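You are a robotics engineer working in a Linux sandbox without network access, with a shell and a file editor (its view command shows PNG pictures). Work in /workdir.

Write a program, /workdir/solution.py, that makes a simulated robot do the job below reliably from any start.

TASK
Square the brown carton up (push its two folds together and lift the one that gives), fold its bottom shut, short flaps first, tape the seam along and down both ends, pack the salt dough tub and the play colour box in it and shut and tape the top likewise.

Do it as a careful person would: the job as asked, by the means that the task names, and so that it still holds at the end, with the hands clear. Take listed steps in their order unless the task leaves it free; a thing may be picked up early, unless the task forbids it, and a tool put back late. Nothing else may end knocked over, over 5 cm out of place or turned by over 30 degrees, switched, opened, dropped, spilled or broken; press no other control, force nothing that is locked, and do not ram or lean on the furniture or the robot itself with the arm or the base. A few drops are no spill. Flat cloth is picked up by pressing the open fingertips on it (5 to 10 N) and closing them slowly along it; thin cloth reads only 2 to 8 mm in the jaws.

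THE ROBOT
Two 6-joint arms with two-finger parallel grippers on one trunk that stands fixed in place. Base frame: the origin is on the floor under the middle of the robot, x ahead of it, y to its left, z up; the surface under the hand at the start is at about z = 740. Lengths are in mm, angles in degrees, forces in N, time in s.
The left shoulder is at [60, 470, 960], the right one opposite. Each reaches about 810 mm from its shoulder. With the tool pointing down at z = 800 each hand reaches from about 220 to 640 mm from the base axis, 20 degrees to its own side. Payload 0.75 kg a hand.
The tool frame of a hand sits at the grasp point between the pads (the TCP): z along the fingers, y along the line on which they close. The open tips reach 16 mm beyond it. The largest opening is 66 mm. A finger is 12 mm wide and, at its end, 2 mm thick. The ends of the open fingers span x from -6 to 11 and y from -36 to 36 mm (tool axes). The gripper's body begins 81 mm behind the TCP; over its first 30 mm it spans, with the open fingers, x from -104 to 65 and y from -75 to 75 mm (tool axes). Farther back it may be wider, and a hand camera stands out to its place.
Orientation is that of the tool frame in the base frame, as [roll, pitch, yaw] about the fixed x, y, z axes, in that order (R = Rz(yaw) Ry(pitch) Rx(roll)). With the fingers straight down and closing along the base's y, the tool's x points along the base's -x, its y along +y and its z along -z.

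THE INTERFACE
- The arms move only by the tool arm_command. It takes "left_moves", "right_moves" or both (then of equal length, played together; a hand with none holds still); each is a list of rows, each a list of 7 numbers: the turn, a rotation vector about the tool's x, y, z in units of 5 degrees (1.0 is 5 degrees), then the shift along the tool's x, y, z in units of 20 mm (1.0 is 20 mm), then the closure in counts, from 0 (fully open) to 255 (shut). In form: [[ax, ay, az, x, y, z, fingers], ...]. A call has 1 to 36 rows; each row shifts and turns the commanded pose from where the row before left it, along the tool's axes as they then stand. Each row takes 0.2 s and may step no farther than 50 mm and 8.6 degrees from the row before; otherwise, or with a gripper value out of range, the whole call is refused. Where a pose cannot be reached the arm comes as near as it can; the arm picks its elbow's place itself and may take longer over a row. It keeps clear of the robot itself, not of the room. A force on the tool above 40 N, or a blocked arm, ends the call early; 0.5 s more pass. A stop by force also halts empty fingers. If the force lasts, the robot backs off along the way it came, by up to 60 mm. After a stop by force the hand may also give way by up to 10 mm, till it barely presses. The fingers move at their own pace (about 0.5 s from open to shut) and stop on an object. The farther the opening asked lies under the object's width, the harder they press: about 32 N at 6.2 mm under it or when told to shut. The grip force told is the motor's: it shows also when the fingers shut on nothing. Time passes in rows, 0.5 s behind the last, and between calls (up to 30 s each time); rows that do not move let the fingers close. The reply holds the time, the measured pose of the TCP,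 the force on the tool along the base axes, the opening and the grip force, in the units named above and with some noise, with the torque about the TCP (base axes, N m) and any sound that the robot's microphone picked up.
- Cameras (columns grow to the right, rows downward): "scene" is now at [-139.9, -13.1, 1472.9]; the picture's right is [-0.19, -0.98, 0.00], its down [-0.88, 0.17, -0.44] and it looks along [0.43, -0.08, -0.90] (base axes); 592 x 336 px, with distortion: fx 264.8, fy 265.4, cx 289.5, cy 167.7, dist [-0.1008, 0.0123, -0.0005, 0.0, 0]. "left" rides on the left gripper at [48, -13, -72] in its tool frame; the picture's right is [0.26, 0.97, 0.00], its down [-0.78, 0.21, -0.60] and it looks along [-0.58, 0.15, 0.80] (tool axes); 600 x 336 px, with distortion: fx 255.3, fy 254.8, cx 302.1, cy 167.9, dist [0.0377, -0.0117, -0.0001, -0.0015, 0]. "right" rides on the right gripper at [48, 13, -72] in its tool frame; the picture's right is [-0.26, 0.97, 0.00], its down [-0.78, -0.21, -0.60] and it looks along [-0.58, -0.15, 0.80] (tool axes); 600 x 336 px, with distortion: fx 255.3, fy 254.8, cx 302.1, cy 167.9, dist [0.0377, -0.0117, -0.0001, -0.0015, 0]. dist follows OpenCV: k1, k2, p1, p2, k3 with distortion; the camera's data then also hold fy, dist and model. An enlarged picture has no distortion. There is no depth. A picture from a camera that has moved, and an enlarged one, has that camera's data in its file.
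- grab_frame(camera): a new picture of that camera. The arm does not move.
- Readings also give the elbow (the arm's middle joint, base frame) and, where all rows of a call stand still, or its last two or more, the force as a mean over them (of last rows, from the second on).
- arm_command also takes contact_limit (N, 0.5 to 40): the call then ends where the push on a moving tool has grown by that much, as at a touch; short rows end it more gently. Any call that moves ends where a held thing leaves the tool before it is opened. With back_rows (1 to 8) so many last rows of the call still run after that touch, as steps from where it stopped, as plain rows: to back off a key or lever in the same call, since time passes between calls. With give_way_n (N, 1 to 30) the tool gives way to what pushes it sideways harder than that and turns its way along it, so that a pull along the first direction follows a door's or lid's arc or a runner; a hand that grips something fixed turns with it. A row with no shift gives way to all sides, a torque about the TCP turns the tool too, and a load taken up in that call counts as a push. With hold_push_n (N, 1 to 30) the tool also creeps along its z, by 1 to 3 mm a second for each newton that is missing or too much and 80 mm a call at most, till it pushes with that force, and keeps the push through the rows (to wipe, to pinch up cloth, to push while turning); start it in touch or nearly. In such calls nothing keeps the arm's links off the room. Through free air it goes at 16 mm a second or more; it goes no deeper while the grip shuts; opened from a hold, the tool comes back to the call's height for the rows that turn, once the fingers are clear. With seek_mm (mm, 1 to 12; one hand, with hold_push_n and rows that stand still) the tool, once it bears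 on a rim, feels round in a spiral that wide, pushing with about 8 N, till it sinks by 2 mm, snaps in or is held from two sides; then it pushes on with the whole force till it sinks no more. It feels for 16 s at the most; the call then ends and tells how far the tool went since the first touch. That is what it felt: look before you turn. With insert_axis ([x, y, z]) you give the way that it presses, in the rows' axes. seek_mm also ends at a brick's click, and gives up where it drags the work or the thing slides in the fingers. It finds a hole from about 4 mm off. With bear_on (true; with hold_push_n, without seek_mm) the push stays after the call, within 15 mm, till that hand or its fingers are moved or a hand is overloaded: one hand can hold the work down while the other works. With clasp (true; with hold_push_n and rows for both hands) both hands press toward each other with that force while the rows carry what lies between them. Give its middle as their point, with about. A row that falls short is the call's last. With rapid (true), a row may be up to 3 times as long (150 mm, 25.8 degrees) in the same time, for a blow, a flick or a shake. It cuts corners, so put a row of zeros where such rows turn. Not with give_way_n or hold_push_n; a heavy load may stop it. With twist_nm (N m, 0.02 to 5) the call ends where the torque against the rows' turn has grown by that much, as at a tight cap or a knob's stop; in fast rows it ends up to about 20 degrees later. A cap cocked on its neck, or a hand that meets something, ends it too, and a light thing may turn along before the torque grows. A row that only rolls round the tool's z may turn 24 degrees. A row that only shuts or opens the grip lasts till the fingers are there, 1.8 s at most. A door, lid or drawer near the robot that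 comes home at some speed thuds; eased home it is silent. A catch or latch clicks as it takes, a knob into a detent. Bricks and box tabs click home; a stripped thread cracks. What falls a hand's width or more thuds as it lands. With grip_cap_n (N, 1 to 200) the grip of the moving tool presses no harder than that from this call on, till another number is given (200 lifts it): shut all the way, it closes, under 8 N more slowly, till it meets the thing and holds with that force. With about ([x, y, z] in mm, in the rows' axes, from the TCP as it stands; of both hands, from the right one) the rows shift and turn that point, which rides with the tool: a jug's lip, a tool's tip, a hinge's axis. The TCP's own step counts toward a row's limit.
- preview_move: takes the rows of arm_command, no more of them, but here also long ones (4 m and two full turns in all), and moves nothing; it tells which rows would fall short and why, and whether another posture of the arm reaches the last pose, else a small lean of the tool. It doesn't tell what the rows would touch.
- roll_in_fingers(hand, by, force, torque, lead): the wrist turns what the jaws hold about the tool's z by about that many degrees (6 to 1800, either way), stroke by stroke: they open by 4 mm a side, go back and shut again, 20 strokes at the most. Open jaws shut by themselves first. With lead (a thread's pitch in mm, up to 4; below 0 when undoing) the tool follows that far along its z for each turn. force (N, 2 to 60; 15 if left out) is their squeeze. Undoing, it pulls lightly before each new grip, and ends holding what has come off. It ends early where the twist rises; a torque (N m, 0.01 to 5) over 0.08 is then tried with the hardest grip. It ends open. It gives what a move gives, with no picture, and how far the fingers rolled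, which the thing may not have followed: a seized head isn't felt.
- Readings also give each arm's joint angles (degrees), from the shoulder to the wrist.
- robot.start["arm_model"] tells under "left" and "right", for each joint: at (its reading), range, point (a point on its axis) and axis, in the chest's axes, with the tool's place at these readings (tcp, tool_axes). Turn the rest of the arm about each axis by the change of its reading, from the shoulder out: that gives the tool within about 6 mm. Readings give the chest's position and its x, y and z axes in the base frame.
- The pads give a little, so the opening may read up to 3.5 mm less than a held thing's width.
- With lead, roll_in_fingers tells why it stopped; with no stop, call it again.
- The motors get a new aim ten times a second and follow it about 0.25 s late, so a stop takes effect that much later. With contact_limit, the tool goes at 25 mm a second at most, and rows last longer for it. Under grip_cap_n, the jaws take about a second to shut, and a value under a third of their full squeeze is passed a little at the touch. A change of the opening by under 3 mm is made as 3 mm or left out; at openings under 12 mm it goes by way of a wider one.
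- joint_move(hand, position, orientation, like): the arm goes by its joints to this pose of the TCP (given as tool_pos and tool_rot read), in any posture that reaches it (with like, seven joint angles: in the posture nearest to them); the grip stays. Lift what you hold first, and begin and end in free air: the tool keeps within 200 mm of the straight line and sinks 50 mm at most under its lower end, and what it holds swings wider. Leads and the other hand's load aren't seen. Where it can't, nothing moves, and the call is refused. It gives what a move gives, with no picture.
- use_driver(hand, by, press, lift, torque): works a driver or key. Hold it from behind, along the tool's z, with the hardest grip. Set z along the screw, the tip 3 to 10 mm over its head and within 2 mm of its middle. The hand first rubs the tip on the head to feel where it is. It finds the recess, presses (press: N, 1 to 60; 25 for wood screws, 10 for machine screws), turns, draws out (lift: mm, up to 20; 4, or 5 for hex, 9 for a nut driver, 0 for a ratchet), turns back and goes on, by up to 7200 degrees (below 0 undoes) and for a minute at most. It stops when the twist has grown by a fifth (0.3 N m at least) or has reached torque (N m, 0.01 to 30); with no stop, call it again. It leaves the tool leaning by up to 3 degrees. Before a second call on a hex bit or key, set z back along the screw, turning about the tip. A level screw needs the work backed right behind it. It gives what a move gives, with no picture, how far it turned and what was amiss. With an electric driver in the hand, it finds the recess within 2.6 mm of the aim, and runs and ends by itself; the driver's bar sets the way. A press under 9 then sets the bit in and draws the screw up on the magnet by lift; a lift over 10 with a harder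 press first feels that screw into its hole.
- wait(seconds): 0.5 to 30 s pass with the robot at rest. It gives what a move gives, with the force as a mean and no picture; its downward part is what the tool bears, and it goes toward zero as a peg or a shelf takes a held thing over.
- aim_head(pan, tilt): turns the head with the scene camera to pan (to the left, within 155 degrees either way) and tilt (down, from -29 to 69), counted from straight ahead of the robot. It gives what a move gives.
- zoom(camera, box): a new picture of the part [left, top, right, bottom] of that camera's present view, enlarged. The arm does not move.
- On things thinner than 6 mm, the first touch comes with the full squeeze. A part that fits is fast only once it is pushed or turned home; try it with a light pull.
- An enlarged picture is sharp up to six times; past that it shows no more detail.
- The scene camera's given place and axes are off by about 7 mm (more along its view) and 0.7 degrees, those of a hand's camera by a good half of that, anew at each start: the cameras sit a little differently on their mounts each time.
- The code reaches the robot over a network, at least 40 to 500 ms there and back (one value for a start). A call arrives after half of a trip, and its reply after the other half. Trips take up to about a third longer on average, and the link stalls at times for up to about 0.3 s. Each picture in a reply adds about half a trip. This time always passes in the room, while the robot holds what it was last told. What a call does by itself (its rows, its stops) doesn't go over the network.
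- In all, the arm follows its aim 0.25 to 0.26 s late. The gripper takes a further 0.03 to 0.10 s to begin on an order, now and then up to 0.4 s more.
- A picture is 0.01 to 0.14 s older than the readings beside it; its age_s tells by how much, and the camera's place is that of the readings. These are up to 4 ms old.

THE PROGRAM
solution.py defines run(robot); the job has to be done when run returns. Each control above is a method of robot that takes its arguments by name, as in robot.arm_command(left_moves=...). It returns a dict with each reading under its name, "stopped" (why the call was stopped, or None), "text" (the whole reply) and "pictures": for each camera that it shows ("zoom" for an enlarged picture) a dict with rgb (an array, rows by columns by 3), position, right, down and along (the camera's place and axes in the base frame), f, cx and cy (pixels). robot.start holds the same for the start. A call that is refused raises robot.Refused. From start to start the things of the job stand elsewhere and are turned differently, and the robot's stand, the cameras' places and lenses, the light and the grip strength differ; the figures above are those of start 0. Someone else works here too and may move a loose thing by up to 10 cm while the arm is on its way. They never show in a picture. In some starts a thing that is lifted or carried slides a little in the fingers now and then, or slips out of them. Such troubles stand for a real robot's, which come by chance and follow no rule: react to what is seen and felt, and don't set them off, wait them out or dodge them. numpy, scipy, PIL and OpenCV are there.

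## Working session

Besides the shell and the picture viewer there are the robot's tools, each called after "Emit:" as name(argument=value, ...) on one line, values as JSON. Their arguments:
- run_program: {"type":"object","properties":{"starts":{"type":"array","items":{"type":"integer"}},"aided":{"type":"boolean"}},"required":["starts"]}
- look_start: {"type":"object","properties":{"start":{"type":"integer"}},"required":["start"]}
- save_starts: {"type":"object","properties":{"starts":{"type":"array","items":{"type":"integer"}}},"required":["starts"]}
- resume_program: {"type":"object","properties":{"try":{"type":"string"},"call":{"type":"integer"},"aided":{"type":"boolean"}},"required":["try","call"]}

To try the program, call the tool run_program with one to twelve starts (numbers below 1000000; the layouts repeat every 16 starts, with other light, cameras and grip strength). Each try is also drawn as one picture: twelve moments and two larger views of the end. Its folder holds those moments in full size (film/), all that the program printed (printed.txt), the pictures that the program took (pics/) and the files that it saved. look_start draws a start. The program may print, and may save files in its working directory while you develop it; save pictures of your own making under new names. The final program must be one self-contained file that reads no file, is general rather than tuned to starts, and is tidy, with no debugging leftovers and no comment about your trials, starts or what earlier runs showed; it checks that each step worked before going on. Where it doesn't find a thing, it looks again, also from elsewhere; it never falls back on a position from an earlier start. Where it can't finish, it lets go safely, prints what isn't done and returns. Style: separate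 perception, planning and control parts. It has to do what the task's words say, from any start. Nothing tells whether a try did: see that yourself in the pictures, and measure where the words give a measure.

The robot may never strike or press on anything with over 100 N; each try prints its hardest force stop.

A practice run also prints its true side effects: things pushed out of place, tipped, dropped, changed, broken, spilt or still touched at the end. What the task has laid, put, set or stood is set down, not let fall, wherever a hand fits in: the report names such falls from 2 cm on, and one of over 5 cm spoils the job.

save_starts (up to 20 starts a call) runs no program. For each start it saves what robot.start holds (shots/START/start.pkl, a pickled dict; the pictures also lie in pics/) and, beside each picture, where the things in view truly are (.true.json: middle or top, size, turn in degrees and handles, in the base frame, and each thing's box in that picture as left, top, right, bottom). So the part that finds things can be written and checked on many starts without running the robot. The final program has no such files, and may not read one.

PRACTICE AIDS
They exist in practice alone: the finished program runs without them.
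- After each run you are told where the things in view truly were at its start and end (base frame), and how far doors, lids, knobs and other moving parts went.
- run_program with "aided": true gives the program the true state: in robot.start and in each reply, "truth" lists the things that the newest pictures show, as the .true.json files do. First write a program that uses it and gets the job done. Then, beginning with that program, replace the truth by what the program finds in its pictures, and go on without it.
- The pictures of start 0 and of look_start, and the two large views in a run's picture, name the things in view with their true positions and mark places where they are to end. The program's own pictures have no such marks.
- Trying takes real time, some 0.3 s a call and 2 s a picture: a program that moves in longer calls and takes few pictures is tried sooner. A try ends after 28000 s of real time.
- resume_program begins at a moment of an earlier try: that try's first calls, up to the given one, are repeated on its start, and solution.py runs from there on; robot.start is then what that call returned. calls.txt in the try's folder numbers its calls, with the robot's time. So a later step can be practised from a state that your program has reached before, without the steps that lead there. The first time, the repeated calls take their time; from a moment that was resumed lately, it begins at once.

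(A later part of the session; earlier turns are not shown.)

```bash
cd /workdir; cat src/g_plan.py
```

```text
# ======================================================================== planning

PLATFORM_EDGE, PLATFORM_TOP = 176.0, 833.0
LEAFLET_SLOPE, CLUTTER_TOP = 0.51, TABLE + 78
HOVER, OVER_RIM = 85 * Z, (LID + RIM + 15) * Z
REST = {'left': at((330, 340, 990), DOWN), 'right': at((330, -400, 990), DOWN)}
ASIDE = vec(-25, -25, 110, 0, 90, -25)
VIEWPOINTS = np.array([[58, 36, 53, -15, 72, 104], [82, 14, 98, -47, 54, 130], [82, 27, 110, -108, 77, -96],
                       [80, 2, 123, -72, 74, -7], [53, 31, 50, -18, 98, 13], [21, -12, 127, 55, 46, -30],
                       [25, 7, 133, 115, 46, -23], [33, 7, 125, 98, 25, -59]], float)


def posture(hand, q):
    """The tool's pose at joint angles given for the right arm, mirrored for the left."""
    return forward(hand, q * MIRROR[hand])[0]


def stance(yaw, tilt):
    """Fingers down, closing across the direction yaw, their tips ahead of the wrist along it by tilt."""
    return about_z(yaw) @ about_y(-tilt) @ DOWN


def first_good(options, ease, enough):
    """The first of the options whose ease is enough, else the easiest; and its ease."""
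    scored = []
    for option in options:
        scored.append((option, ease(option)))
        if scored[-1][1] >= enough:
            break
    return max(scored, key=lambda entry: entry[1])


def hand_corners(opening):
    """The corners of the gripper's rail, of its two cameras and of the fingers' bulges, in the tool frame."""
    half = opening / 2 + 23
    return np.vstack([block((-28, -76, -100), (25, 76, -69)), block((-110, -25, -132), (-62, 25, -97)),
                      block((38, -25, -90), (62, 25, -68)), block((-18, -half, -29), (18, half, -20))])


def footprint(solids):
    """Points all round the footprint of some solids, and within it."""
    hull = cv2.convexHull(np.vstack(solids)[:, :2].astype(np.float32))[:, 0].astype(float)
    rim = np.vstack([np.linspace(a, b, int(np.linalg.norm(b - a) / 12) + 1, endpoint=False)
                     for a, b in zip(hull, np.roll(hull, 1, axis=0))])
    return np.vstack([rim, 0.4 * rim[::2] + 0.6 * rim.mean(0)])


class Room:
    """The free space over the table, with some of the job's things, and perhaps the open carton, standing on it."""

    def __init__(self, table_map, places, carton=None):
        self.map, self.edge, self.carton = table_map, table_map.edge, carton
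        solids = [solid for thing, place in places.items() for solid in placed(place, thing.body)]
        taken = table_map.taken.copy()
        for solid in solids + ([] if carton is None else placed(carton, [block(-HALF_SIZE, HALF_SIZE)])):
            cv2.fillConvexPoly(taken, cv2.convexHull(table_map.cells(solid)[:, ::-1].astype(np.int32)), 1)
        self.distance = table_map.CELL * (cv2.distanceTransform(1 - taken, cv2.DIST_L2, 5)
                                          - cv2.distanceTransform(taken, cv2.DIST_L2, 5))

    def gap(self, points):
        """How far points on the table lie from what stands there."""
        cells = self.map.cells(points)
        return self.distance[cells[..., 0], cells[..., 1]]

    def clearance(self, points):
        """How near the nearest of these points in the air comes to the table, the platform, a leaflet or a thing."""
        x, _, z = points.T
        leaflet = self.map.back_line[self.map.cells(points)[:, 1]] + LEAFLET_SLOPE * (z - TABLE) - x
        gaps = [z - TABLE, np.maximum(x - PLATFORM_EDGE, z - PLATFORM_TOP), leaflet, np.maximum(self.gap(points), z - CLUTTER_TOP)]
        if self.carton is not None:
            beside = (abs((points - self.carton.p) @ self.carton.R) - HALF_SIZE)[:, :2].max(1)
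            gaps.append(np.maximum(beside, z - TABLE - LID - RIM) - 8)
        return np.min(gaps)

    def ease(self, hand, poses, opening=66):
        """How comfortably a hand takes these poses; below zero it cannot."""
        margins = [25.0]
        for pose in poses:
            margins += [1.5 * (joint_margin(hand, pose) - 6), self.clearance(placed(pose, [hand_corners(opening)])[0])]
        return min(margins)


class Bite:
    """Where the fingertips take the tub or the box: how far ahead of its middle, how high, and at which tilts."""

    def __init__(self, ahead, height, tilts):
        self.ahead, self.height, self.tilts = ahead, height, tilts

    def grip(self, place, yaw, tilt):
        return at(place.p + about_z(yaw) @ vec(self.ahead, 0, self.height), stance(yaw, tilt))

    def at_tilt(self, tilt):
        return Bite(self.ahead, self.height, [tilt])


PARKING = {TUB: Bite(0, 42, (0, 20, -20, 35)), BOX: Bite(0, 27, (0, 20, -20, 35))}
PACKING = {TUB: Bite(0, 44, [20]), BOX: Bite(20, 34, [22])}


def grips(thing, place, bite):
    """The tool poses that take the tub or the box from above."""
    yaws = range(0, 360, 20) if thing is TUB else heading(place) + vec(0, 180)
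    return [(tilt, bite.grip(place, yaw, tilt)) for tilt in bite.tilts for yaw in yaws]


def best_grip(room, hand, thing, place, bite):
    """The ease, tilt and tool pose of the best grip of this hand on a thing."""
    def merit(grip):
        tilt, pose = grip
        ease = room.ease(hand, [pose, pose + HOVER])
        return ease - 0.2 * abs(tilt) - (0.03 * abs(inverse(hand, pose)[5]) if ease > 0 else 0)
    tilt, pose = max(grips(thing, place, bite), key=merit)
    return room.ease(hand, [pose, pose + HOVER]), tilt, pose


def stowing(carton, thing):
    """The left hand's pose that sets the tub or the box on the carton's floor; it leans the tub, to keep clear of the flaps."""
    along, across, yaw, lean = (58, -20, 18, 16) if thing is TUB else (-10, -12, 0, 0)
    place, bite = carton * upright(along, across, yaw, 2 * BOARD - LID), PACKING[thing]
    return bite.grip(place, heading(place) - 90, bite.tilts[0]).turned(place.R @ Y * -lean, place(-TUB_RADIUS, 0, 0))


def packing_ease(room, thing, place):
    """How comfortably the left hand takes the tub or the box from a place and stows it in the room's open carton."""
    pose = stowing(room.carton, thing)
    reach = min(joint_margin('left', pose + lift) for lift in (0 * Z, OVER_RIM))
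    return min(best_grip(room, 'left', thing, place, PACKING[thing])[0], 1.5 * (reach - 3))


class Stations:
    """Where the carton is squared up, where it is folded and taped, and where it is packed."""

    def __init__(self, room, gun):
        beside_gun = np.vstack(placed(gun, GUN.body))[:, 1].max() + 310
        y = np.clip(beside_gun, -80, 15)
        self.squaring = upright(min(400, room.map.back(y - 240, y + 100) - 135), y)
        self.taping = upright(min(max(350, room.edge + 88), room.map.back(-250, 0) - 172), -115, 135)
        self.packing = upright(min(self.taping.p[0] - 5, room.map.back(-70, 130) - 168), 30, 90)

    def spare(self, points):
        """How far points on the table lie from where the carton and the hands will work."""
        x, y = np.moveaxis(points[..., :2] - self.squaring.p[:2], -1, 0)
        return np.minimum.reduce([y - 185, np.maximum(y - 255, abs(x) - 30),
                                  np.maximum(y - 215, np.maximum(-x, x - 110)), points[..., 1] - self.packing.p[1] - 120])


def parking_margin(room, stations, thing, place):
    outline = footprint(placed(place, thing.body))
    return min(room.gap(outline).min() - 8, stations.spare(outline).min(), outline[:, 0].min() - room.edge - 4)


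def spots(room, stations, thing, place, midway=False):
    """Places to set a thing down, the best first: out of the way, or midway within both hands' reach."""
    grid = np.stack(np.meshgrid(np.arange(240, 560, 10.0), np.arange(-60, 370, 10.0)), -1).reshape(-1, 2)
    ranked = []
    for yaw in ([0] if thing is TUB else [0, 45, 90, 135]):
        outline = grid[:, None] + footprint(placed(upright(0, 0, yaw), thing.body))
        margin = np.minimum(room.gap(outline).min(1) - 8, outline[..., 0].min(1) - room.edge - 4)
        if midway:
            merit = np.minimum(margin, 15) - 0.15 * np.hypot(grid[:, 0] - 300, 2 * grid[:, 1])
        else:
            merit = (np.minimum(np.minimum(margin, stations.spare(outline).min(1)), 20)
                     - 0.02 * np.linalg.norm(grid - place.p[:2], axis=1) - 0.04 * abs(grid[:, 0] - 350))
        ranked += [(merit[i], *grid[i], yaw) for i in np.flatnonzero(margin > 0)]
    return [upright(*entry[1:]) for entry in sorted(ranked, reverse=True)[:60]]


def carrying_height(room, thing, start, end):
    """Just off the table where the way is free, else over all that stands on it."""
    way = np.linspace(start.p, end.p, 30)
    reach = np.linalg.norm(footprint(thing.body), axis=1).max()
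    return 18.0 if room.gap(way).min() > reach + 12 else CLUTTER_TOP - TABLE + 10


def sliding_route(room, start, goal):
    """Poses of the flat carton on its way to a goal, each nudged clear of what stands near."""
    centre = FLAT_CARTON.anchor * (1, 1, 0)
    turning = wrap(heading(goal) - heading(start))
    count = int(max(np.linalg.norm(goal(centre) - start(centre)) / 25, abs(turning) / 6)) + 2
    nudges = np.array([(dx, dy, 0) for dx, dy in product(range(-60, 61, 6), repeat=2)], float)
    route, last = [], np.zeros(3)
    for share in np.arange(1, count + 1) / count:
        pose = at(start(centre) + (goal(centre) - start(centre)) * share, start.R @ about_z(turning * share), centre)
        gaps = room.gap(footprint(placed(pose, FLAT_CARTON.body)) + nudges[:, None, :2]).min(1)
        merit = np.minimum(gaps, 14) - 0.1 * np.linalg.norm(nudges, axis=1) - 0.1 * np.linalg.norm(nudges - last, axis=1)
        last = nudges[np.argmax(merit)]
        route.append(pose + last)
    return route + [goal]


def sliding_grips(room, route):
    """The hands' poses on the flat carton, in its frame, that serve along a whole route: both hands', or the right one's."""
    def best(hand, y, yaws):
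        def ease(grip):
            return room.ease(hand, [pose * grip + lift for pose in route[::2] + route[-1:] for lift in (0 * Z, 50 * Z)])
        grip = max((at((0, y, 9), stance(yaw, tilt)) for yaw in yaws for tilt in (0, 15, 28, 40)),
                   key=lambda grip: ease(grip) - 20 * grip.R[2, 2])
        return grip if ease(grip) > 0 else None
    both = {'left': best('left', 50, range(-105, -10, 15)), 'right': best('right', -190, range(15, 110, 15))}
    if all(both.values()):
        return both
    alone = best('right', -70, range(-20, 100, 15))
    if alone is None:
        raise Failed('the flat carton lies out of reach')
    return {'right': alone}


SQUEEZE = ((8, 6), (14, 6), (14, 10), (14, 14), (14, 18), (14, 22), (20, 19), (30, 13), (45, 8.5), (60, 7), (75, 6), (87, 5.5))


def raised(angle):
    """How the top of the lying carton has moved, in its frame, when the side walls stand at angle."""
    return WIDTH * vec(0, -cosd(angle), sind(angle))


def fold_prop(place, y, z, angle):
    """The shut left hand at the lying carton's left fold, leaning away from walls that stand at angle."""
    return at(place(0, y, z), place.R @ turn((-np.interp(angle, (30, 75), (36, 45)), 0, 0)) @ DOWN)


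def fold_lifter(place, angle, height, out, rise):
    """The open right hand with its outer fingertip at the right fold, which it meets at height while that lies flat."""
    below = BOARD + raised(2)[2] - height + np.interp(angle, (15, 45, 75), (0, 3, 5))
    point = vec(0, -LENGTH / 2 - 1 - 2.5 * sind(angle) - out, BOARD - below + rise) + raised(angle)
    return at(place(point), place.R @ turn((12, 0, 0)) @ stance(0, np.interp(angle, (30, 80), (0, 20))), OUTER)


def top_presser(place, angle, rise):
    """The open right hand with its inner fingertip on top of the lying carton."""
    yaw, lean, pitch = (np.interp(angle, (87, 100, 125), values) for values in ((0, 0, 30), (3, -6, -6), (20, 25, 35)))
    R = place.R @ about_z(yaw) @ turn((lean, 0, 0)) @ stance(0, pitch)
    return at(place(vec(-6, -38, 2 * BOARD + rise) + raised(angle)), R, INNER)


def flap_pinch():
    """The right hand's pose on the long flap at -y of the standing carton, in the carton's frame."""
    return at((-15, -WIDTH / 2 - BOARD / 2, HEIGHT / 2 + 39), about_y(-25) @ DOWN)


def as_standing(place):
    """The frame that the squared, lying carton has when it stands, its end toward the robot being the upper one."""
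    return place * Pose((0, 0, WIDTH / 2 + BOARD), np.column_stack([Y, -Z, -X]))


def raising_route(place, goal):
    """Poses of the carton as it is turned up about its far edge and drawn in toward a goal."""
    lying, edge = as_standing(place), place(RIM, 0, 0)
    route = [lying.turned(place.R @ Y * angle, edge) + place.R @ vec(-back, -0.9 * angle, 3 + 0.1 * angle)
             for angle, back in ((15, 30), (30, 77), (50, 150), (70, 192), (90, 235))]
    return route + [goal + 12 * Z]


def leaning(carton, along, across, closing):
    """Fingers down with the wrist leaning toward the carton's +x by along and its +y by across; closing is in its axes."""
    return carton.R @ frame(-vec(np.tan(np.radians(along)), np.tan(np.radians(across)), 1), closing)


def short_flap(side, angle, reach, across):
    """Where a fingertip bears on the short flap at the carton's +x or -x end, and the way that it pushes."""
    normal = vec(side * cosd(angle), 0, sind(angle))
    hinge = vec(side * LENGTH / 2, across, HEIGHT / 2 - 3)
    return hinge + reach * vec(-side * sind(angle), 0, cosd(angle)) + (4.2 + 0.8 * cosd(angle)) * normal, -normal


def short_flap_pinch(carton, side, angle, reach):
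    """A hand astride the short flap at the carton's +x or -x end, its fingertips that far from the crease."""
    R = about_y(-side * angle) @ frame(-Z, X)
    return carton * at(vec(side * (LENGTH + BOARD) / 2, 0, HEIGHT / 2 - 3) - reach * R[:, 2], R)


def dragging_hand(carton, station):
    """The hand and the end to draw the open carton by: if it can be reached the near end, where the weight lies."""
    places = carton, upright(*station.p[:2], heading(station), carton.p[2])
    reached = min(joint_margin('left', short_flap_pinch(place, 1, 0, reach)) for place in places for reach in (40, 80)) > 2
    return ('left', 1) if reached else ('right', -1)


def long_flap(side, angle, reach, along):
    """Where a fingertip bears on the long flap at the carton's +y or -y side, and the way that it pushes."""
    normal = vec(0, side * cosd(angle), sind(angle))
    hinge = vec(along, side * WIDTH / 2, HEIGHT / 2 + 1)
    return hinge + reach * vec(0, -side * sind(angle), cosd(angle)) + 5.5 * normal, -normal


def flap_holder(carton, angle, reach):
    """The open left hand with its outer finger on the long flap at -y; once that is shut, the inner one is on the other."""
    return at(carton(long_flap(-1, angle, reach, 66)[0]), leaning(carton, 30, 0, -Y), INNER * (0, 1, 1))


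GUN_HANG, GUN_TURNING = 43, vec(400, -420, 950)
WALL = HALF_SIZE[0] + ROLLER_RADIUS


def gun_grip(place, zero):
    """The right hand's pose on the lying gun's handle, as square to it as the wrist's range allows."""
    poses = [at(place(GUN_HANDLE + GUN_MIDDLE * Z), place.R @ about_z(180 + off) @ DOWN)
             for off in sorted(range(-16, 17), key=abs)]
    for pose in poses:
        joints = [inverse('right', pose + lift) for lift in (0 * Z, HOVER)]
        if all(q is not None and abs(q[5] - zero[5]) < JOINT_HIGH[5] - 3 and abs(q[5]) < 178 for q in joints):
            return pose
    raise Failed('the tape gun lies out of reach')


def gun_hold(hang):
    """The tool's pose in the gun's frame when the gun hangs down from the fingers by this angle."""
    return at(GUN_HANDLE, about_y(-hang) @ about_z(180) @ DOWN)


def gun_raised(grip, angle, held=GUN_HANDLE):
    """The hand's pose when it has raised the gun's handle by angle, the gun's toe staying on the table."""
    lying = grip * gun_hold(0).inverse()
    return at(lying.turned(lying.R @ Y * angle, lying(GUN_TOE))(held), grip.R)


def gun_shown(carton):
    """The hand's pose that shows the hanging gun to the head, turned the way that it will tape."""
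    return at(GUN_TURNING, about_z(heading(carton) - 90) @ DOWN)


def gun_lifted(grip):
    """The hand's pose at the place where the gun is turned, its wrist rolled as it is at the grip."""
    bearing = lambda point: np.degrees(np.arctan2(*(point - SHOULDER['right'])[1::-1]))
    return at(GUN_TURNING, about_z(bearing(GUN_TURNING) - bearing(grip.p)) @ grip.R)


def gun_turning(start, end):
    """Poses between two with the fingers down, the wrist turning the way round that its range allows."""
    first, last = (inverse('right', pose) for pose in (start, end))
    return [at(start(TIP) + (end(TIP) - start(TIP)) * share, forward('right', first + (last - first) * share)[0].R)
            for share in np.linspace(0, 1, 7)[1:]]


def under(gun):
    """The place on the table of a gun that lies on its side plate with its handle where this one's is."""
    tail = gun(GUN_TAIL)
    return at((*tail[:2], TABLE), about_z(heading(gun)), GUN_TAIL * (1, 1, 0))


def toppling(room, gun, home):
    """The shut right hand's poses that tip the gun over from its edge: onto its side plate if there is room for that."""
    def path(side, yaw, tilt):
        way, roll = side * gun.R[:, 2], gun(GUN_ROLL[0].mean(0))
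        return [at(roll + out * way + rise * Z, stance(heading(gun) + yaw, tilt)) for out, rise in ((-55, 150), (-55, 30), (45, 30))]

    def merit(choice):
        side, _, tilt = choice
        fallen = upright(*(gun.p + side * 55 * gun.R[:, 2])[:2], heading(gun))
        space = min(room.gap(footprint(placed(fallen, GUN.body))).min() + 20, fallen.p[1] - home.p[1] + 70)
        return min(room.ease('right', path(*choice), 0), space, 12) - 3 * side - 0.03 * abs(tilt)
    return path(*max(product((-1, 1), range(0, 360, 30), (0, 20, 40)), key=merit))


def upended(place, angle):
    """Where the end of the gun's handle is when the gun has been swung up about its toe."""
    lying = place + GUN_MIDDLE * Z
    return lying.turned(lying.R @ Y * angle, lying(GUN_TOE))(GUN_TAIL)


def fetching(room, gun, home):
    """The hand's poses that take a fallen gun by the end of its handle and upend it, and those that lay it down at home."""
    def paths(spin, tilt, skew):
        place, goal, last = under(gun), home * upright(0, 0, skew, 0), spin + 180 * (gun.R[2, 2] < 0)
        rising = [at(upended(place, angle), stance(heading(gun) + spin, tilt * (1 - angle / 90))) for angle in range(0, 91, 15)]
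        return rising, [at(upended(goal, angle), stance(heading(goal) + last, 0.55 * angle * cosd(last))) for angle in range(70, -1, -10)]

    def merit(choice):
        rising, sinking = paths(*choice)
        ease = room.ease('right', [rising[0], rising[0] + HOVER] + sinking, 50)
        return min(ease, 12) - 0.05 * abs(choice[1]) - 0.05 * abs(choice[2])
    return paths(*max(product((0, 180), (0, 20, -20, 35, -35, 50, -50), (0, 35, -35)), key=merit))


def taping_gun(carton, along, height, lean):
    """The gun's pose with its roller over the seam, its handle leaning ahead by lean."""
    return at(carton(along, 0, height), carton.R @ about_y(lean) @ np.column_stack([-Z, -X, Y]), ROLLER)


def side_holder(carton):
    """The shut left hand on the long flap at -y, leaning out of the gun's way."""
    return at(carton(0, -52, LID + 3), leaning(carton, 26, -42, X))


WRIST = np.vstack([block((-35, -35, z), (35, 35, z + 25)) for z in (-240, -190, -140)])
BARE, SHALLOW = 30.0, 80.0


class Clasp:
    """How both hands hold the carton by its end walls: the point midway between them, their tilt, roll, opening and force."""

    def __init__(self, middle, tilt=26.0, roll=0.0, opening=66.0, force=8.0):
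        self.middle, self.tilt, self.roll, self.opening, self.force = middle, tilt, roll, opening, force

    def pose(self, hand, out=0.0):
        """The hand with its fingertips on its end wall, or that far out from it."""
        side = 1 if hand == 'left' else -1
        R = about_y(side * self.tilt) @ about_z(90 + side * (90 + self.roll)) @ DOWN
        tips = block((-3.5, -self.opening / 2 - 2, 0), (8.5, self.opening / 2 + 2, 0)) @ R.T
        return self.middle * at(side * (HALF_SIZE[0] + out - (side * (tips - 2.5 * R[:, 0]))[:, 0].min()) * X, R, TIP + 2.5 * X)


def between(corners, step, spin):
    """Poses through some corners, no farther apart than a step and a spin."""
    poses = corners[:1]
    for one, other in zip(corners, corners[1:]):
        count = np.ceil(max(np.linalg.norm(other.p - one.p) / step, np.linalg.norm(rotvec(one.R.T @ other.R)) / spin))
        poses += [one.toward(other, share) for share in np.arange(1, count + 1) / max(count, 1)]
    return poses


def shifting_route(carton, station):
    """Clasps that take the carton, standing on its head, to a station: moving only along its length, and turning."""
    corners = [carton + (4 - BARE) * Z]
    goal = Pose((*station.p[:2], corners[0].p[2]), station.R)
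    aside = goal.inverse()(corners[0].p)[1]
    if abs(aside) > 12 and abs(wrap(heading(carton) - heading(goal))) < 20:
        corners.append(Pose(corners[0].p, about_z(100 if heading(goal) > 112 else 120)))
    crossing = sind(heading(corners[-1]) - heading(goal))
    if abs(crossing) > 0.25:
        corners.append(corners[-1] - corners[-1].R @ X * aside / crossing)
    corners += [Pose(corners[-1].p, goal.R), goal]
    return [Clasp(place) for place in between(corners, 25, 9)]


def flipping_route(carton, height):
    """Clasps that lift the carton off its head, turn it over about its long axis at a height, and stand it on its bottom."""
    clasp = lambda z, tilt, roll: Clasp(Pose((*carton.p[:2], TABLE + z), carton.R), tilt, roll, opening=14, force=12)
    return ([clasp(RIM - BARE + rise, SHALLOW, 90) for rise in (0, 14)] + [clasp(height - 10, 86, 90)]
            + [clasp(height, 90, roll) for roll in np.linspace(90, 270, 7)]
            + [clasp(height - 15, 85, 270)] + [clasp(LID + BARE + rise, SHALLOW, 270) for rise in (18, 6, -3)])


def flipping_ease(room, carton, height):
    """How far the hands stay from everything, and from their joints' limits, while they turn the carton over."""
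    poses = [(hand, clasp.pose(hand, out)) for clasp in flipping_route(carton, height) for hand in HANDS for out in (0, 25)]
    return min(min(room.ease(hand, [pose], 14), room.clearance(placed(pose, [WRIST])[0])) for hand, pose in poses)


def flipping_place(room, packing):
    """Where, and how high, the carton is best turned over: low, and near the packing station."""
    options = [(packing - shift * Y, height) for shift in range(0, 161, 16) for height in (140, 170, 200)]
    return max(options, key=lambda option: min(flipping_ease(room, *option), 14) + 0.03 * option[0].p[1] - 0.05 * option[1])
```

```bash
cd /workdir; cat src/b_control.py; cat dev/rec.py
```

```text
# ======================================================================== control

OPEN, SHUT = 0, 255
RESTING_FORCE, SINKING_FORCE = vec(0, 0, -1.7), 4.5


def closure(opening):
    return int(SHUT * (1 - opening / 66))


class Load:
    """What a hand carries: its weight, and in the tool frame its centre of mass and the point at which it bears on the work."""

    def __init__(self, weight=0.0, centre=(0, 0, 0), point=(0, 0, 0)):
        self.weight, self.centre, self.point = weight * Z, vec(*centre), vec(*point)

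    def wrench(self, R, push):
        """The force and the twist that the tool must exert to carry the load and make it push."""
        return push + self.weight, (np.cross(R @ self.point, push) + np.cross(R @ self.centre, self.weight)) / 1000


class Arm:
    """What the program knows of one arm: its aim, its command and the play in its joints."""

    load = Load()

    def __init__(self, hand, reading):
        self.hand, self.zero = hand, np.zeros(6)
        self.read(reading)
        self.closure, self.push = OPEN if self.opening > 60 else SHUT, np.zeros(3)
        self.rebase()

    def read(self, reading):
        get = lambda name: np.array(reading[f'{self.hand}_{name}'], float)
        told = Pose(get('tool_pos'), Rotation.from_euler('xyz', get('tool_rot'), degrees=True).as_matrix())
        self.force, self.opening = get('wrist_force'), float(get('opening'))
        self.q = get('joint angles')[[0, 1, 3, 4, 5, 6]] * MIRROR[self.hand] + self.zero
        self.pose = forward(self.hand, self.q)[0] * self.told(self.q).inverse() * told

    def told(self, q):
        """The pose that the motors tell, and must be told, when the joints truly stand at q."""
        return forward(self.hand, q - self.zero)[0]

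    def yielding(self, q):
        return yielding(self.hand, q, *self.load.wrench(forward(self.hand, q)[0].R, self.push))

    def felt_command(self):
        """Where the command must stand, to judge by the measured pose and the motors' force."""
        q = self.measured_joints()
        return self.told(q + yielding(self.hand, q, RESTING_FORCE - self.force)[0])

    def measured_joints(self):
        q = inverse(self.hand, self.pose, self.q)
        return self.q if q is None else q

    def rebase(self, command=None):
        """Aim at the measured pose, after the robot has set its command by itself."""
        self.aim, self.q_aim, self.trim = self.pose, self.measured_joints(), np.zeros(6)
        self.command, self.unsure = command or self.felt_command(), command is None
        lead, friction = self.yielding(self.q_aim)
        q = inverse(self.hand, self.command, self.q_aim)
        self.play = np.zeros(6) if q is None else np.clip(wrap(q + self.zero - self.q_aim - lead) / friction, -1, 1)

    def row_to(self, aim):
        """One row that brings the tool to aim, allowing for load and friction in the joints."""
        q = inverse(self.hand, within_reach(self.hand, aim), self.q_aim)
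        self.play = np.clip(self.play + wrap(q - self.q_aim) / 0.15, -1, 1)
        self.aim, self.q_aim = aim, q
        lead, friction = self.yielding(q)
        return self.row(self.told(q + lead + friction * self.play + self.trim))

    def row(self, command):
        """The row that takes the command there, or as far that way as a row may go."""
        step = self.command.inverse() * command
        shift, spin = step.p, rotvec(step.R)
        shift = shift * min(1, 49.5 / max(np.linalg.norm(shift), 1e-9))
        spin = spin * min(1, 8.5 / max(np.linalg.norm(spin), 1e-9))
        self.command = self.command * Pose(shift, turn(spin))
        return [*map(float, spin / 5), *map(float, shift / 20), int(self.closure)]

    def point(self, local=TIP):
        return self.pose(local)


class Rig:
    """The robot's two arms and its cameras."""

    def __init__(self, robot):
        self.robot = robot
        self.arms = {hand: Arm(hand, robot.start) for hand in HANDS}
        self.left, self.right = self.arms['left'], self.arms['right']
        self.reply = self.readings = robot.start
        self.heard = ''

    def call(self, name, **arguments):
        self.reply = getattr(self.robot, name)(**arguments)
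        self.heard += self.reply['text'].partition('heard:')[2].partition('\n')[0]
        if 'left_tool_pos' in self.reply:
            self.readings = self.reply
            for arm in self.arms.values():
                arm.read(self.reply)
        return self.reply

    def set_zeros(self, calibration):
        for hand, arm in self.arms.items():
            arm.zero = calibration.joints(hand)
            arm.read(self.readings)
            arm.rebase(arm.command)

    def swing(self, arm, pose):
        """Go to a pose by the joints, through free air."""
        q = inverse(arm.hand, within_reach(arm.hand, pose))
        command = arm.told(q + arm.yielding(q)[0])
        self.call('joint_move', hand=arm.hand, position=command.p.tolist(),
                  orientation=Rotation.from_matrix(command.R).as_euler('xyz', degrees=True).tolist(),
                  like=np.insert(q * MIRROR[arm.hand], 2, 0).tolist())
        if self.reply['stopped']:
            self.recover(arm)
            raise Stopped('a swing was stopped')
        arm.rebase(command)

    def move(self, paths, step=30.0, spin=6.0, ease=True, **options):
        """Lead one arm or both through lists of poses, in step with each other."""
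        paths = {arm: [path] if isinstance(path, Pose) else list(path) for arm, path in paths.items()}
        legs = max(len(path) for path in paths.values())
        last = {arm: arm.aim for arm in paths}
        moments = []
        for leg in range(legs):
            goal = {arm: path[min(leg, len(path) - 1)] for arm, path in paths.items()}
            length = max(max(np.linalg.norm(goal[arm].p - last[arm].p) / step,
                             np.linalg.norm(rotvec(last[arm].R.T @ goal[arm].R)) / spin) for arm in paths)
            count = max(1, int(np.ceil(length - 1e-6)))
            shares = list(np.arange(1, count + 1) / count)
            if ease and leg == legs - 1 and length * step / count > 12:
                shares.insert(-1, 1 - 0.2 / count)
            moments += [{arm: last[arm].toward(goal[arm], share) for arm in paths} for share in shares]
            last = goal
        for first in range(0, len(moments), 36):
            self.play(moments[first:first + 36], **options)

    def travel(self, goals, **options):
        """Go straight to far poses, each wrist turning the way round that its joints allow."""
        paths = {}
        for arm, goal in goals.items():
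            q = inverse(arm.hand, within_reach(arm.hand, goal))
            paths[arm] = [at(arm.aim(TIP) + (goal(TIP) - arm.aim(TIP)) * share,
                             forward(arm.hand, arm.q_aim + (q - arm.q_aim) * share)[0].R) for share in (1 / 3, 2 / 3, 1)]
        self.move(paths, **options)

    def play(self, moments, **options):
        """Send one call's worth of aims."""
        rows = {f'{arm.hand}_moves': [arm.row_to(moment[arm]) for moment in moments] for arm in moments[0]}
        reply = self.call('arm_command', **rows, **options)
        if reply['stopped']:
            self.recover(*moments[0])
            raise Stopped(reply['stopped'])
        for arm in moments[0]:
            if f'{arm.hand} hand out of reach' in reply['text']:
                aim = arm.aim
                arm.rebase()
                if np.linalg.norm(arm.aim.p - aim.p) > 40:
                    raise Stopped('a hand fell short of its aim')

    def recover(self, *moved):
        """Take up the commands again after a stop. A hand that was only holding something down presses again."""
        others_reset = "row's line" not in self.reply['stopped']
        for arm in self.arms.values():
            aim = arm.aim
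            if arm in moved or others_reset:
                arm.rebase()
            if arm not in moved and others_reset and arm.push.any():
                self.call('arm_command', **{f'{arm.hand}_moves': [arm.row_to(aim) for _ in range(2)]})

    def resync(self, arm):
        """In free air, tell the arm its command anew if a stop has left that uncertain."""
        if arm.unsure:
            self.swing(arm, arm.aim)

    def settle(self, *arms, within=1.5, tries=3):
        """Trim the joints till the tool rests where it is aimed."""
        for _ in range(tries):
            off = [arm for arm in arms if np.linalg.norm(arm.point() - arm.aim(TIP)) > within]
            if not off:
                break
            for arm in off:
                error = wrap(arm.q_aim - arm.measured_joints())
                wrong = np.abs(error) > 0.07
                back = wrong & (error * arm.play < 0)
                arm.trim += np.where(wrong, error, 0)
                arm.play = np.where(back, np.sign(error) * 0.7, arm.play)
            self.play([{arm: arm.aim for arm in off}])

    def grip(self, arm, closure, **options):
        arm.closure = closure
        self.call('arm_command', **{f'{arm.hand}_moves': [[0, 0, 0, 0, 0, 0, int(closure)]]}, **options)
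        return arm.opening

    def press(self, arm, push):
        """Stand still and exert this force."""
        arm.push = np.array(push, float)
        self.move({arm: [arm.aim, arm.aim]})

    def touch(self, arm, depth, force=3.5):
        """Sink straight down, by depth at the most, till the tool meets something. True if it did."""
        friction_to_come = max(0.0, SINKING_FORCE - arm.push[2] - arm.force[2])
        rows = [arm.row(arm.command - 4 * Z) for _ in range(int(np.ceil(depth / 4)))]
        stopped = self.call('arm_command', **{f'{arm.hand}_moves': rows}, contact_limit=force + friction_to_come)['stopped']
        if not stopped:
            arm.rebase(arm.command)
        elif "row's line" in stopped:
            arm.rebase(arm.command + (arm.felt_command().p - arm.command.p) * Z)
        else:
            arm.rebase()
        arm.unsure = True
        return bool(stopped)
"""rec.py run first last [flags]: the flight recorder. flags: l r (hands, in the true carton's frame; w = world), g (gun), f (flaps), c (only rows where the carton moved)"""
import sys,pickle,glob,numpy as np
from scipy.spatial.transform import Rotation
def load(run):
    f=open(sorted(glob.glob(f'/workdir/runs/{run}*'))[0]+'/rec.pkl','rb'); out=[]
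    while True:
        try: out.append(pickle.load(f))
        except EOFError: return out
def I(v): return ','.join('%d'%round(x) for x in np.ravel(v))
def box(T):
    if 'brown carton' not in T: return None
    t=T['brown carton']; y=np.radians(t['yaw']); a=np.array([np.cos(y),np.sin(y),0])
    if t['tilt']<45:
        y+=np.pi/2; return np.array(t['centre'],float),Rotation.from_rotvec([0,0,(y+np.pi/2)%np.pi-np.pi/2]).as_matrix()
    a*=np.sign(a[1]); b=np.cross([0,0,1],a); f=np.array(t['centre'])
    ins=np.array([t['centre'] for n,t in T.items() if (n.endswith(' wall') or 'inside' in n) and 'centre' in t] or [f]).mean(0); side=np.sign((ins-f)@b)
    return f+side*b*71.75,np.column_stack([a,b,[0,0,1]])
if __name__=='__main__':
    run,a,b=sys.argv[1],int(sys.argv[2]),int(sys.argv[3]); fl=sys.argv[4] if len(sys.argv)>4 else 'lr'
    T={}; last=None
    for r in load(run):
        if 'brown carton' in r['truth']: T={k:v for k,v in T.items() if 'carton' not in k or 'flap' in k}
        T.update(r['truth'])
        if not a<=r['n']<=b: continue
        B=box(T); s=f"{r['n']} {r['stack'][1 if r['stack'] and r['stack'][0].startswith(('roll','clasp')) and len(r['stack'])>1 else 0] if r['stack'] else ''}"
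        key=None
        if B: key=np.r_[B[0],np.degrees(np.arctan2(B[1][1,0],B[1][0,0]))]; s+=' B'+I(key)+('' if 'brown carton' in r['truth'] else '?')+(' t%d'%T['brown carton']['tilt'] if T['brown carton']['tilt'] not in(0,90) else '')
        if 'c' in fl:
            if last is not None and key is not None and np.abs(key-last).max()<3 and not r['stopped']: continue
            last=key
        p0,R0=(np.zeros(3),np.eye(3)) if 'w' in fl or not B else B
        for h in('left','right'):
            if h[0] in fl:
                m=r['arms'][h]; tip=m['p']+m['R'][:,2]*16; aim=m['ap']+m['aR'][:,2]*16
                s+=f" {h[0].upper()}{I(R0.T@(tip-p0))} e{I(R0.T@(tip-aim))} F{I(R0.T@m['F'])}"+(' o%d'%m['op'] if 'o' in fl else '')
        if 'k' in fl and r['hold']:
            m=r['arms']['right']; hp,hR=r['hold']; s+=' K'+I(R0.T@(m['p']+m['R']@hR.T@(np.array([141.5,-50.5,0])-hp)-p0))
        if 'g' in fl and 'red tape gun' in T: g=T['red tape gun']; s+=f" G{I(g['centre'])} y{g['yaw']:.0f} t{g['tilt']:.0f}"+('' if 'red tape gun' in r['truth'] else '?')
        if 'f' in fl: s+=' '+' '.join(''.join(w[0] for w in n.split()[2:])+'%.0f'%t['now'] for n,t in sorted(T.items()) if 'now' in t and 'carton' in n and abs(t['now'])>2.5 and abs(t['now']-90)>2)
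        print(s+(' '+r['heard'][:10] if r['heard'] else '')+(' STOP' if r['stopped'] else ''))
```

```bash
cd /workdir; ls runs/138_start12 runs/138_start12/film; python3 dev/rec.py 138_start12 486 515 lrf
```

```text
runs/138_start12:
0045_carton.png
0047_gun.png
0049_tub.png
0051_box.png
0059_tub.png
0061_tub.png
0079_tub.png
0080_box.png
0082_carton.png
0084_tube.pkl
0084_tube.png
0085_carton.png
0123_tube.pkl
0123_tube.png
0139_carton.pkl
0139_carton.png
0163_carton.pkl
0163_carton.png
0215_carton.pkl
0215_carton.png
0217_gun.png
0219_gun.png
0231_held.png
0277_held.png
0286_gun.png
0287_carton.pkl
0287_carton.png
0289_taped.pkl
0289_taped.png
0291_carton.pkl
0291_carton.png
0317_carton.pkl
0317_carton.png
0342_carton.pkl
0342_carton.png
0368_carton.pkl
0368_carton.png
0369_taped.pkl
0369_taped.png
0370_carton.pkl
0370_carton.png
0372_carton.pkl
0372_carton.png
0373_tub.png
0374_carton.pkl
0374_carton.png
0384_carton.pkl
0384_carton.png
0386_tub.png
0393_carton.pkl
0393_carton.png
0408_carton.pkl
0408_carton.png
0409_inside.pkl
0409_inside.png
0411_carton.pkl
0411_carton.png
0412_box.png
0414_box.png
0422_carton.pkl
0422_carton.png
0437_carton.pkl
0437_carton.png
0438_inside.pkl
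0438_inside.png
0440_carton.pkl
0440_carton.png
0449_carton.pkl
0449_carton.png
0477_carton.pkl
0477_carton.png
0508_backoff.png
0514_backoff.png
0518_carton.pkl
0518_carton.png
0519_crash.png
calls.txt
ck_1.txt
ck_10.txt
ck_11.txt
ck_12.txt
ck_2.txt
ck_3.txt
ck_4.txt
ck_5.txt
ck_6.txt
ck_7.txt
ck_8.txt
ck_9.txt
film
film.png
log.txt
pics
printed.txt
rec.pkl
solution.py

runs/138_start12/film:
00_0s.png
01_41s.png
02_71s.png
03_107s.png
04_157s.png
05_224s.png
06_278s.png
07_387s.png
08_537s.png
09_701s.png
10_753s.png
11_767s.png
486 fold_short_flaps:1812 B346,-112,790,132 L64,-69,53 e-2,-4,1 F-6,1,10 R-62,-37,49 e6,2,-1 F0,-2,7 bw93 ltf84 lw87 rtf87 rw87
487 fold_short_flaps:1814 B346,-112,790,132 L65,-68,53 e-2,-4,0 F-5,1,8 R-69,-30,39 e-3,-2,4 F1,-12,3 bw93 ltf86 lw87 rtf104 rw87
488 fold_short_flaps:1814 B346,-112,790,132 L65,-69,52 e-1,-4,0 F-5,1,8 R-74,-25,31 e-1,-4,9 F3,-10,4 bw93 ltf87 lw87 rtf120 rw87
489 fold_short_flaps:1814 B346,-112,790,132 L65,-68,52 e-1,-4,-1 F-5,1,8 R-74,-24,31 e7,-6,16 F6,-5,10 bw93 ltf87 lw87 rtf120 rw87
490 fold_short_flaps:1815 B346,-112,790,132 L66,-69,50 e0,-4,-2 F-3,1,9 R-74,-24,32 e7,-6,16 F5,-4,8 bw93 lw87 rtf120 rw87
491 fold_short_flaps:1816 B346,-112,790,132 L66,-69,50 e0,-4,-2 F1,-2,5 R-67,-20,42 e1,-3,11 F0,6,0 bw93 lw87 rtf99 rw87
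492 fold_short_flaps:1817 B346,-112,790,132 L66,-69,50 e0,-4,-2 F0,0,4 R-66,-18,153 e1,-1,2 F0,-1,-5 bw93 lw87 rtf72 rw87
493 fold_short_flaps:1818 B346,-112,790,132 L66,-68,54 e0,-3,2 F0,-2,-1 R-66,-18,153 e1,-1,2 F0,-1,-5 bw93 ltf83 lw87 rtf72 rw87
494 fold_short_flaps:1818 B346,-112,790,132 L66,-67,54 e0,-2,2 F0,-3,6 R-66,-18,153 e1,-1,2 F0,-1,-4 bw93 ltf83 lw87 rtf72 rw87
495 fold_short_flaps:1818 B346,-112,790,132 L65,-64,53 e-1,1,1 F1,-2,7 R-66,-18,154 e1,-1,2 F-1,-1,-5 bw93 ltf84 lw87 rtf72 rw87
496 attempt:1884 B346,-112,790,132 L65,-64,53 e-1,1,1 F1,-3,7 R-66,-18,154 e1,-1,3 F0,0,-4 bw93 ltf84 lw87 rtf72 rw87
497 fold_long_flaps:1835 B345,-111,790,132 L64,-57,51 e-1,1,-1 F9,-5,6 R-67,-19,154 e1,-1,3 F0,-1,-4 bw93 lw87 rtf72 rw87
498 fold_long_flaps:1835 B343,-113,790,132 L64,-55,51 e0,-1,-1 F11,-7,7 R-67,-22,155 e1,-1,4 F0,-1,-4 bw93 lw87 rtf71 rw87
499 fold_long_flaps:1836 B344,-114,790,133 L64,-55,51 e-1,-1,-1 F8,-5,6 R23,99,162 e-1,0,1 F-1,-8,1 bw93 lw87 rtf71 rw87
500 fold_long_flaps:1837 B344,-115,790,133 L65,-56,51 e-1,-1,-1 F8,-6,6 R25,96,105 e0,1,1 F0,-1,3 bw93 lw87 rtf71 rw87
501 fold_long_flaps:1838 B344,-115,790,133 L64,-56,51 e-1,0,-1 F8,-6,5 R25,96,102 e0,2,-2 F0,1,4 bw93 lw87 rtf71 rw87
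502 fold_long_flaps:1838 B344,-115,790,133 L64,-56,51 e-1,0,-1 F8,-4,6 R25,94,103 e0,0,-1 F0,-8,-2 bw93 lw87 rtf71 rw87
503 fold_long_flaps:1843 B343,-115,790,133 L64,-55,51 e0,1,-2 F8,-7,5 R24,74,111 e-2,0,1 F-2,12,0 bw93 lw87 rtf71 rw87
504 fold_long_flaps:1843 B347,-114,790,135 L65,-55,50 e0,0,-2 F12,-11,6 R28,65,109 e-3,3,1 F-3,19,6 btf7 rtf72
505 fold_long_flaps:1843 B354,-112,790,138 L66,-53,50 e-1,-1,-2 F7,-11,7 R36,56,105 e-1,4,3 F-2,22,12 btf16 rtf73
506 fold_long_flaps:1843 B360,-109,790,139 L65,-54,50 e-3,-7,-2 F2,-10,9 R38,52,104 e-2,5,11 F-6,22,30 btf20 bw87 lw93 rtf73 rw93
507 fold_long_flaps:1843 B362,-107,790,138 L65,-53,51 e-4,-10,-2 F1,-1,2 R37,54,104 e-2,11,23 F-1,4,2 btf18 bw87 lw93 rtf73 rw93 STOP
508 persist:1436 B362,-107,790,138 L65,-53,51 e0,0,0 F1,-1,2 R37,54,104 e0,0,0 F-1,4,2 btf18 bw87 lw93 rtf73 rw93
509 back_off:1462 B360,-125,789,141 t82 L86,-72,80 e0,0,2 F-10,4,-3 R37,53,126 e0,3,-4 F-1,-9,-6 btf3 bw87 lw93 rtf72 rw93
510 rest:1524 B355,-130,789,143 t77 L83,-82,144 e0,1,3 F0,0,-5 R37,43,137 e-1,2,-4 F0,-1,-8 bw87 lw93 rtf71 rw93
511 rest:1525 B279,-367,776,47 t46 L553,444,215 e0,0,1 F1,-8,2 R10,-60,215 e-1,0,1 F-5,4,-4 bw87 ltf52 lw93 rtf71 rw93
512 rest:1527 B279,-367,776,47 t46 L554,446,215 e1,1,1 F0,3,-1 R10,-60,215 e-1,0,1 F-5,4,-4 bw87 ltf52 lw93 rtf71 rw93
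513 rest:1527 B279,-367,776,47 t46 L553,446,215 e0,0,0 F1,2,0 R11,-60,215 e0,0,1 F-2,1,-1 bw87 ltf52 lw93 rtf71 rw93
514 attempt:1880 B279,-367,776,47 t46 L553,446,215 e0,0,0 F1,2,0 R11,-60,215 e0,0,0 F-2,1,-1 bw87 ltf52 lw93 rtf71 rw93
515 back_off:1462 B279,-367,776,47 t46 L552,446,246 e-1,0,1 F0,0,-5 R12,-60,245 e1,0,0 F-1,0,-4 bw87 ltf52 lw93 rtf71 rw93
```

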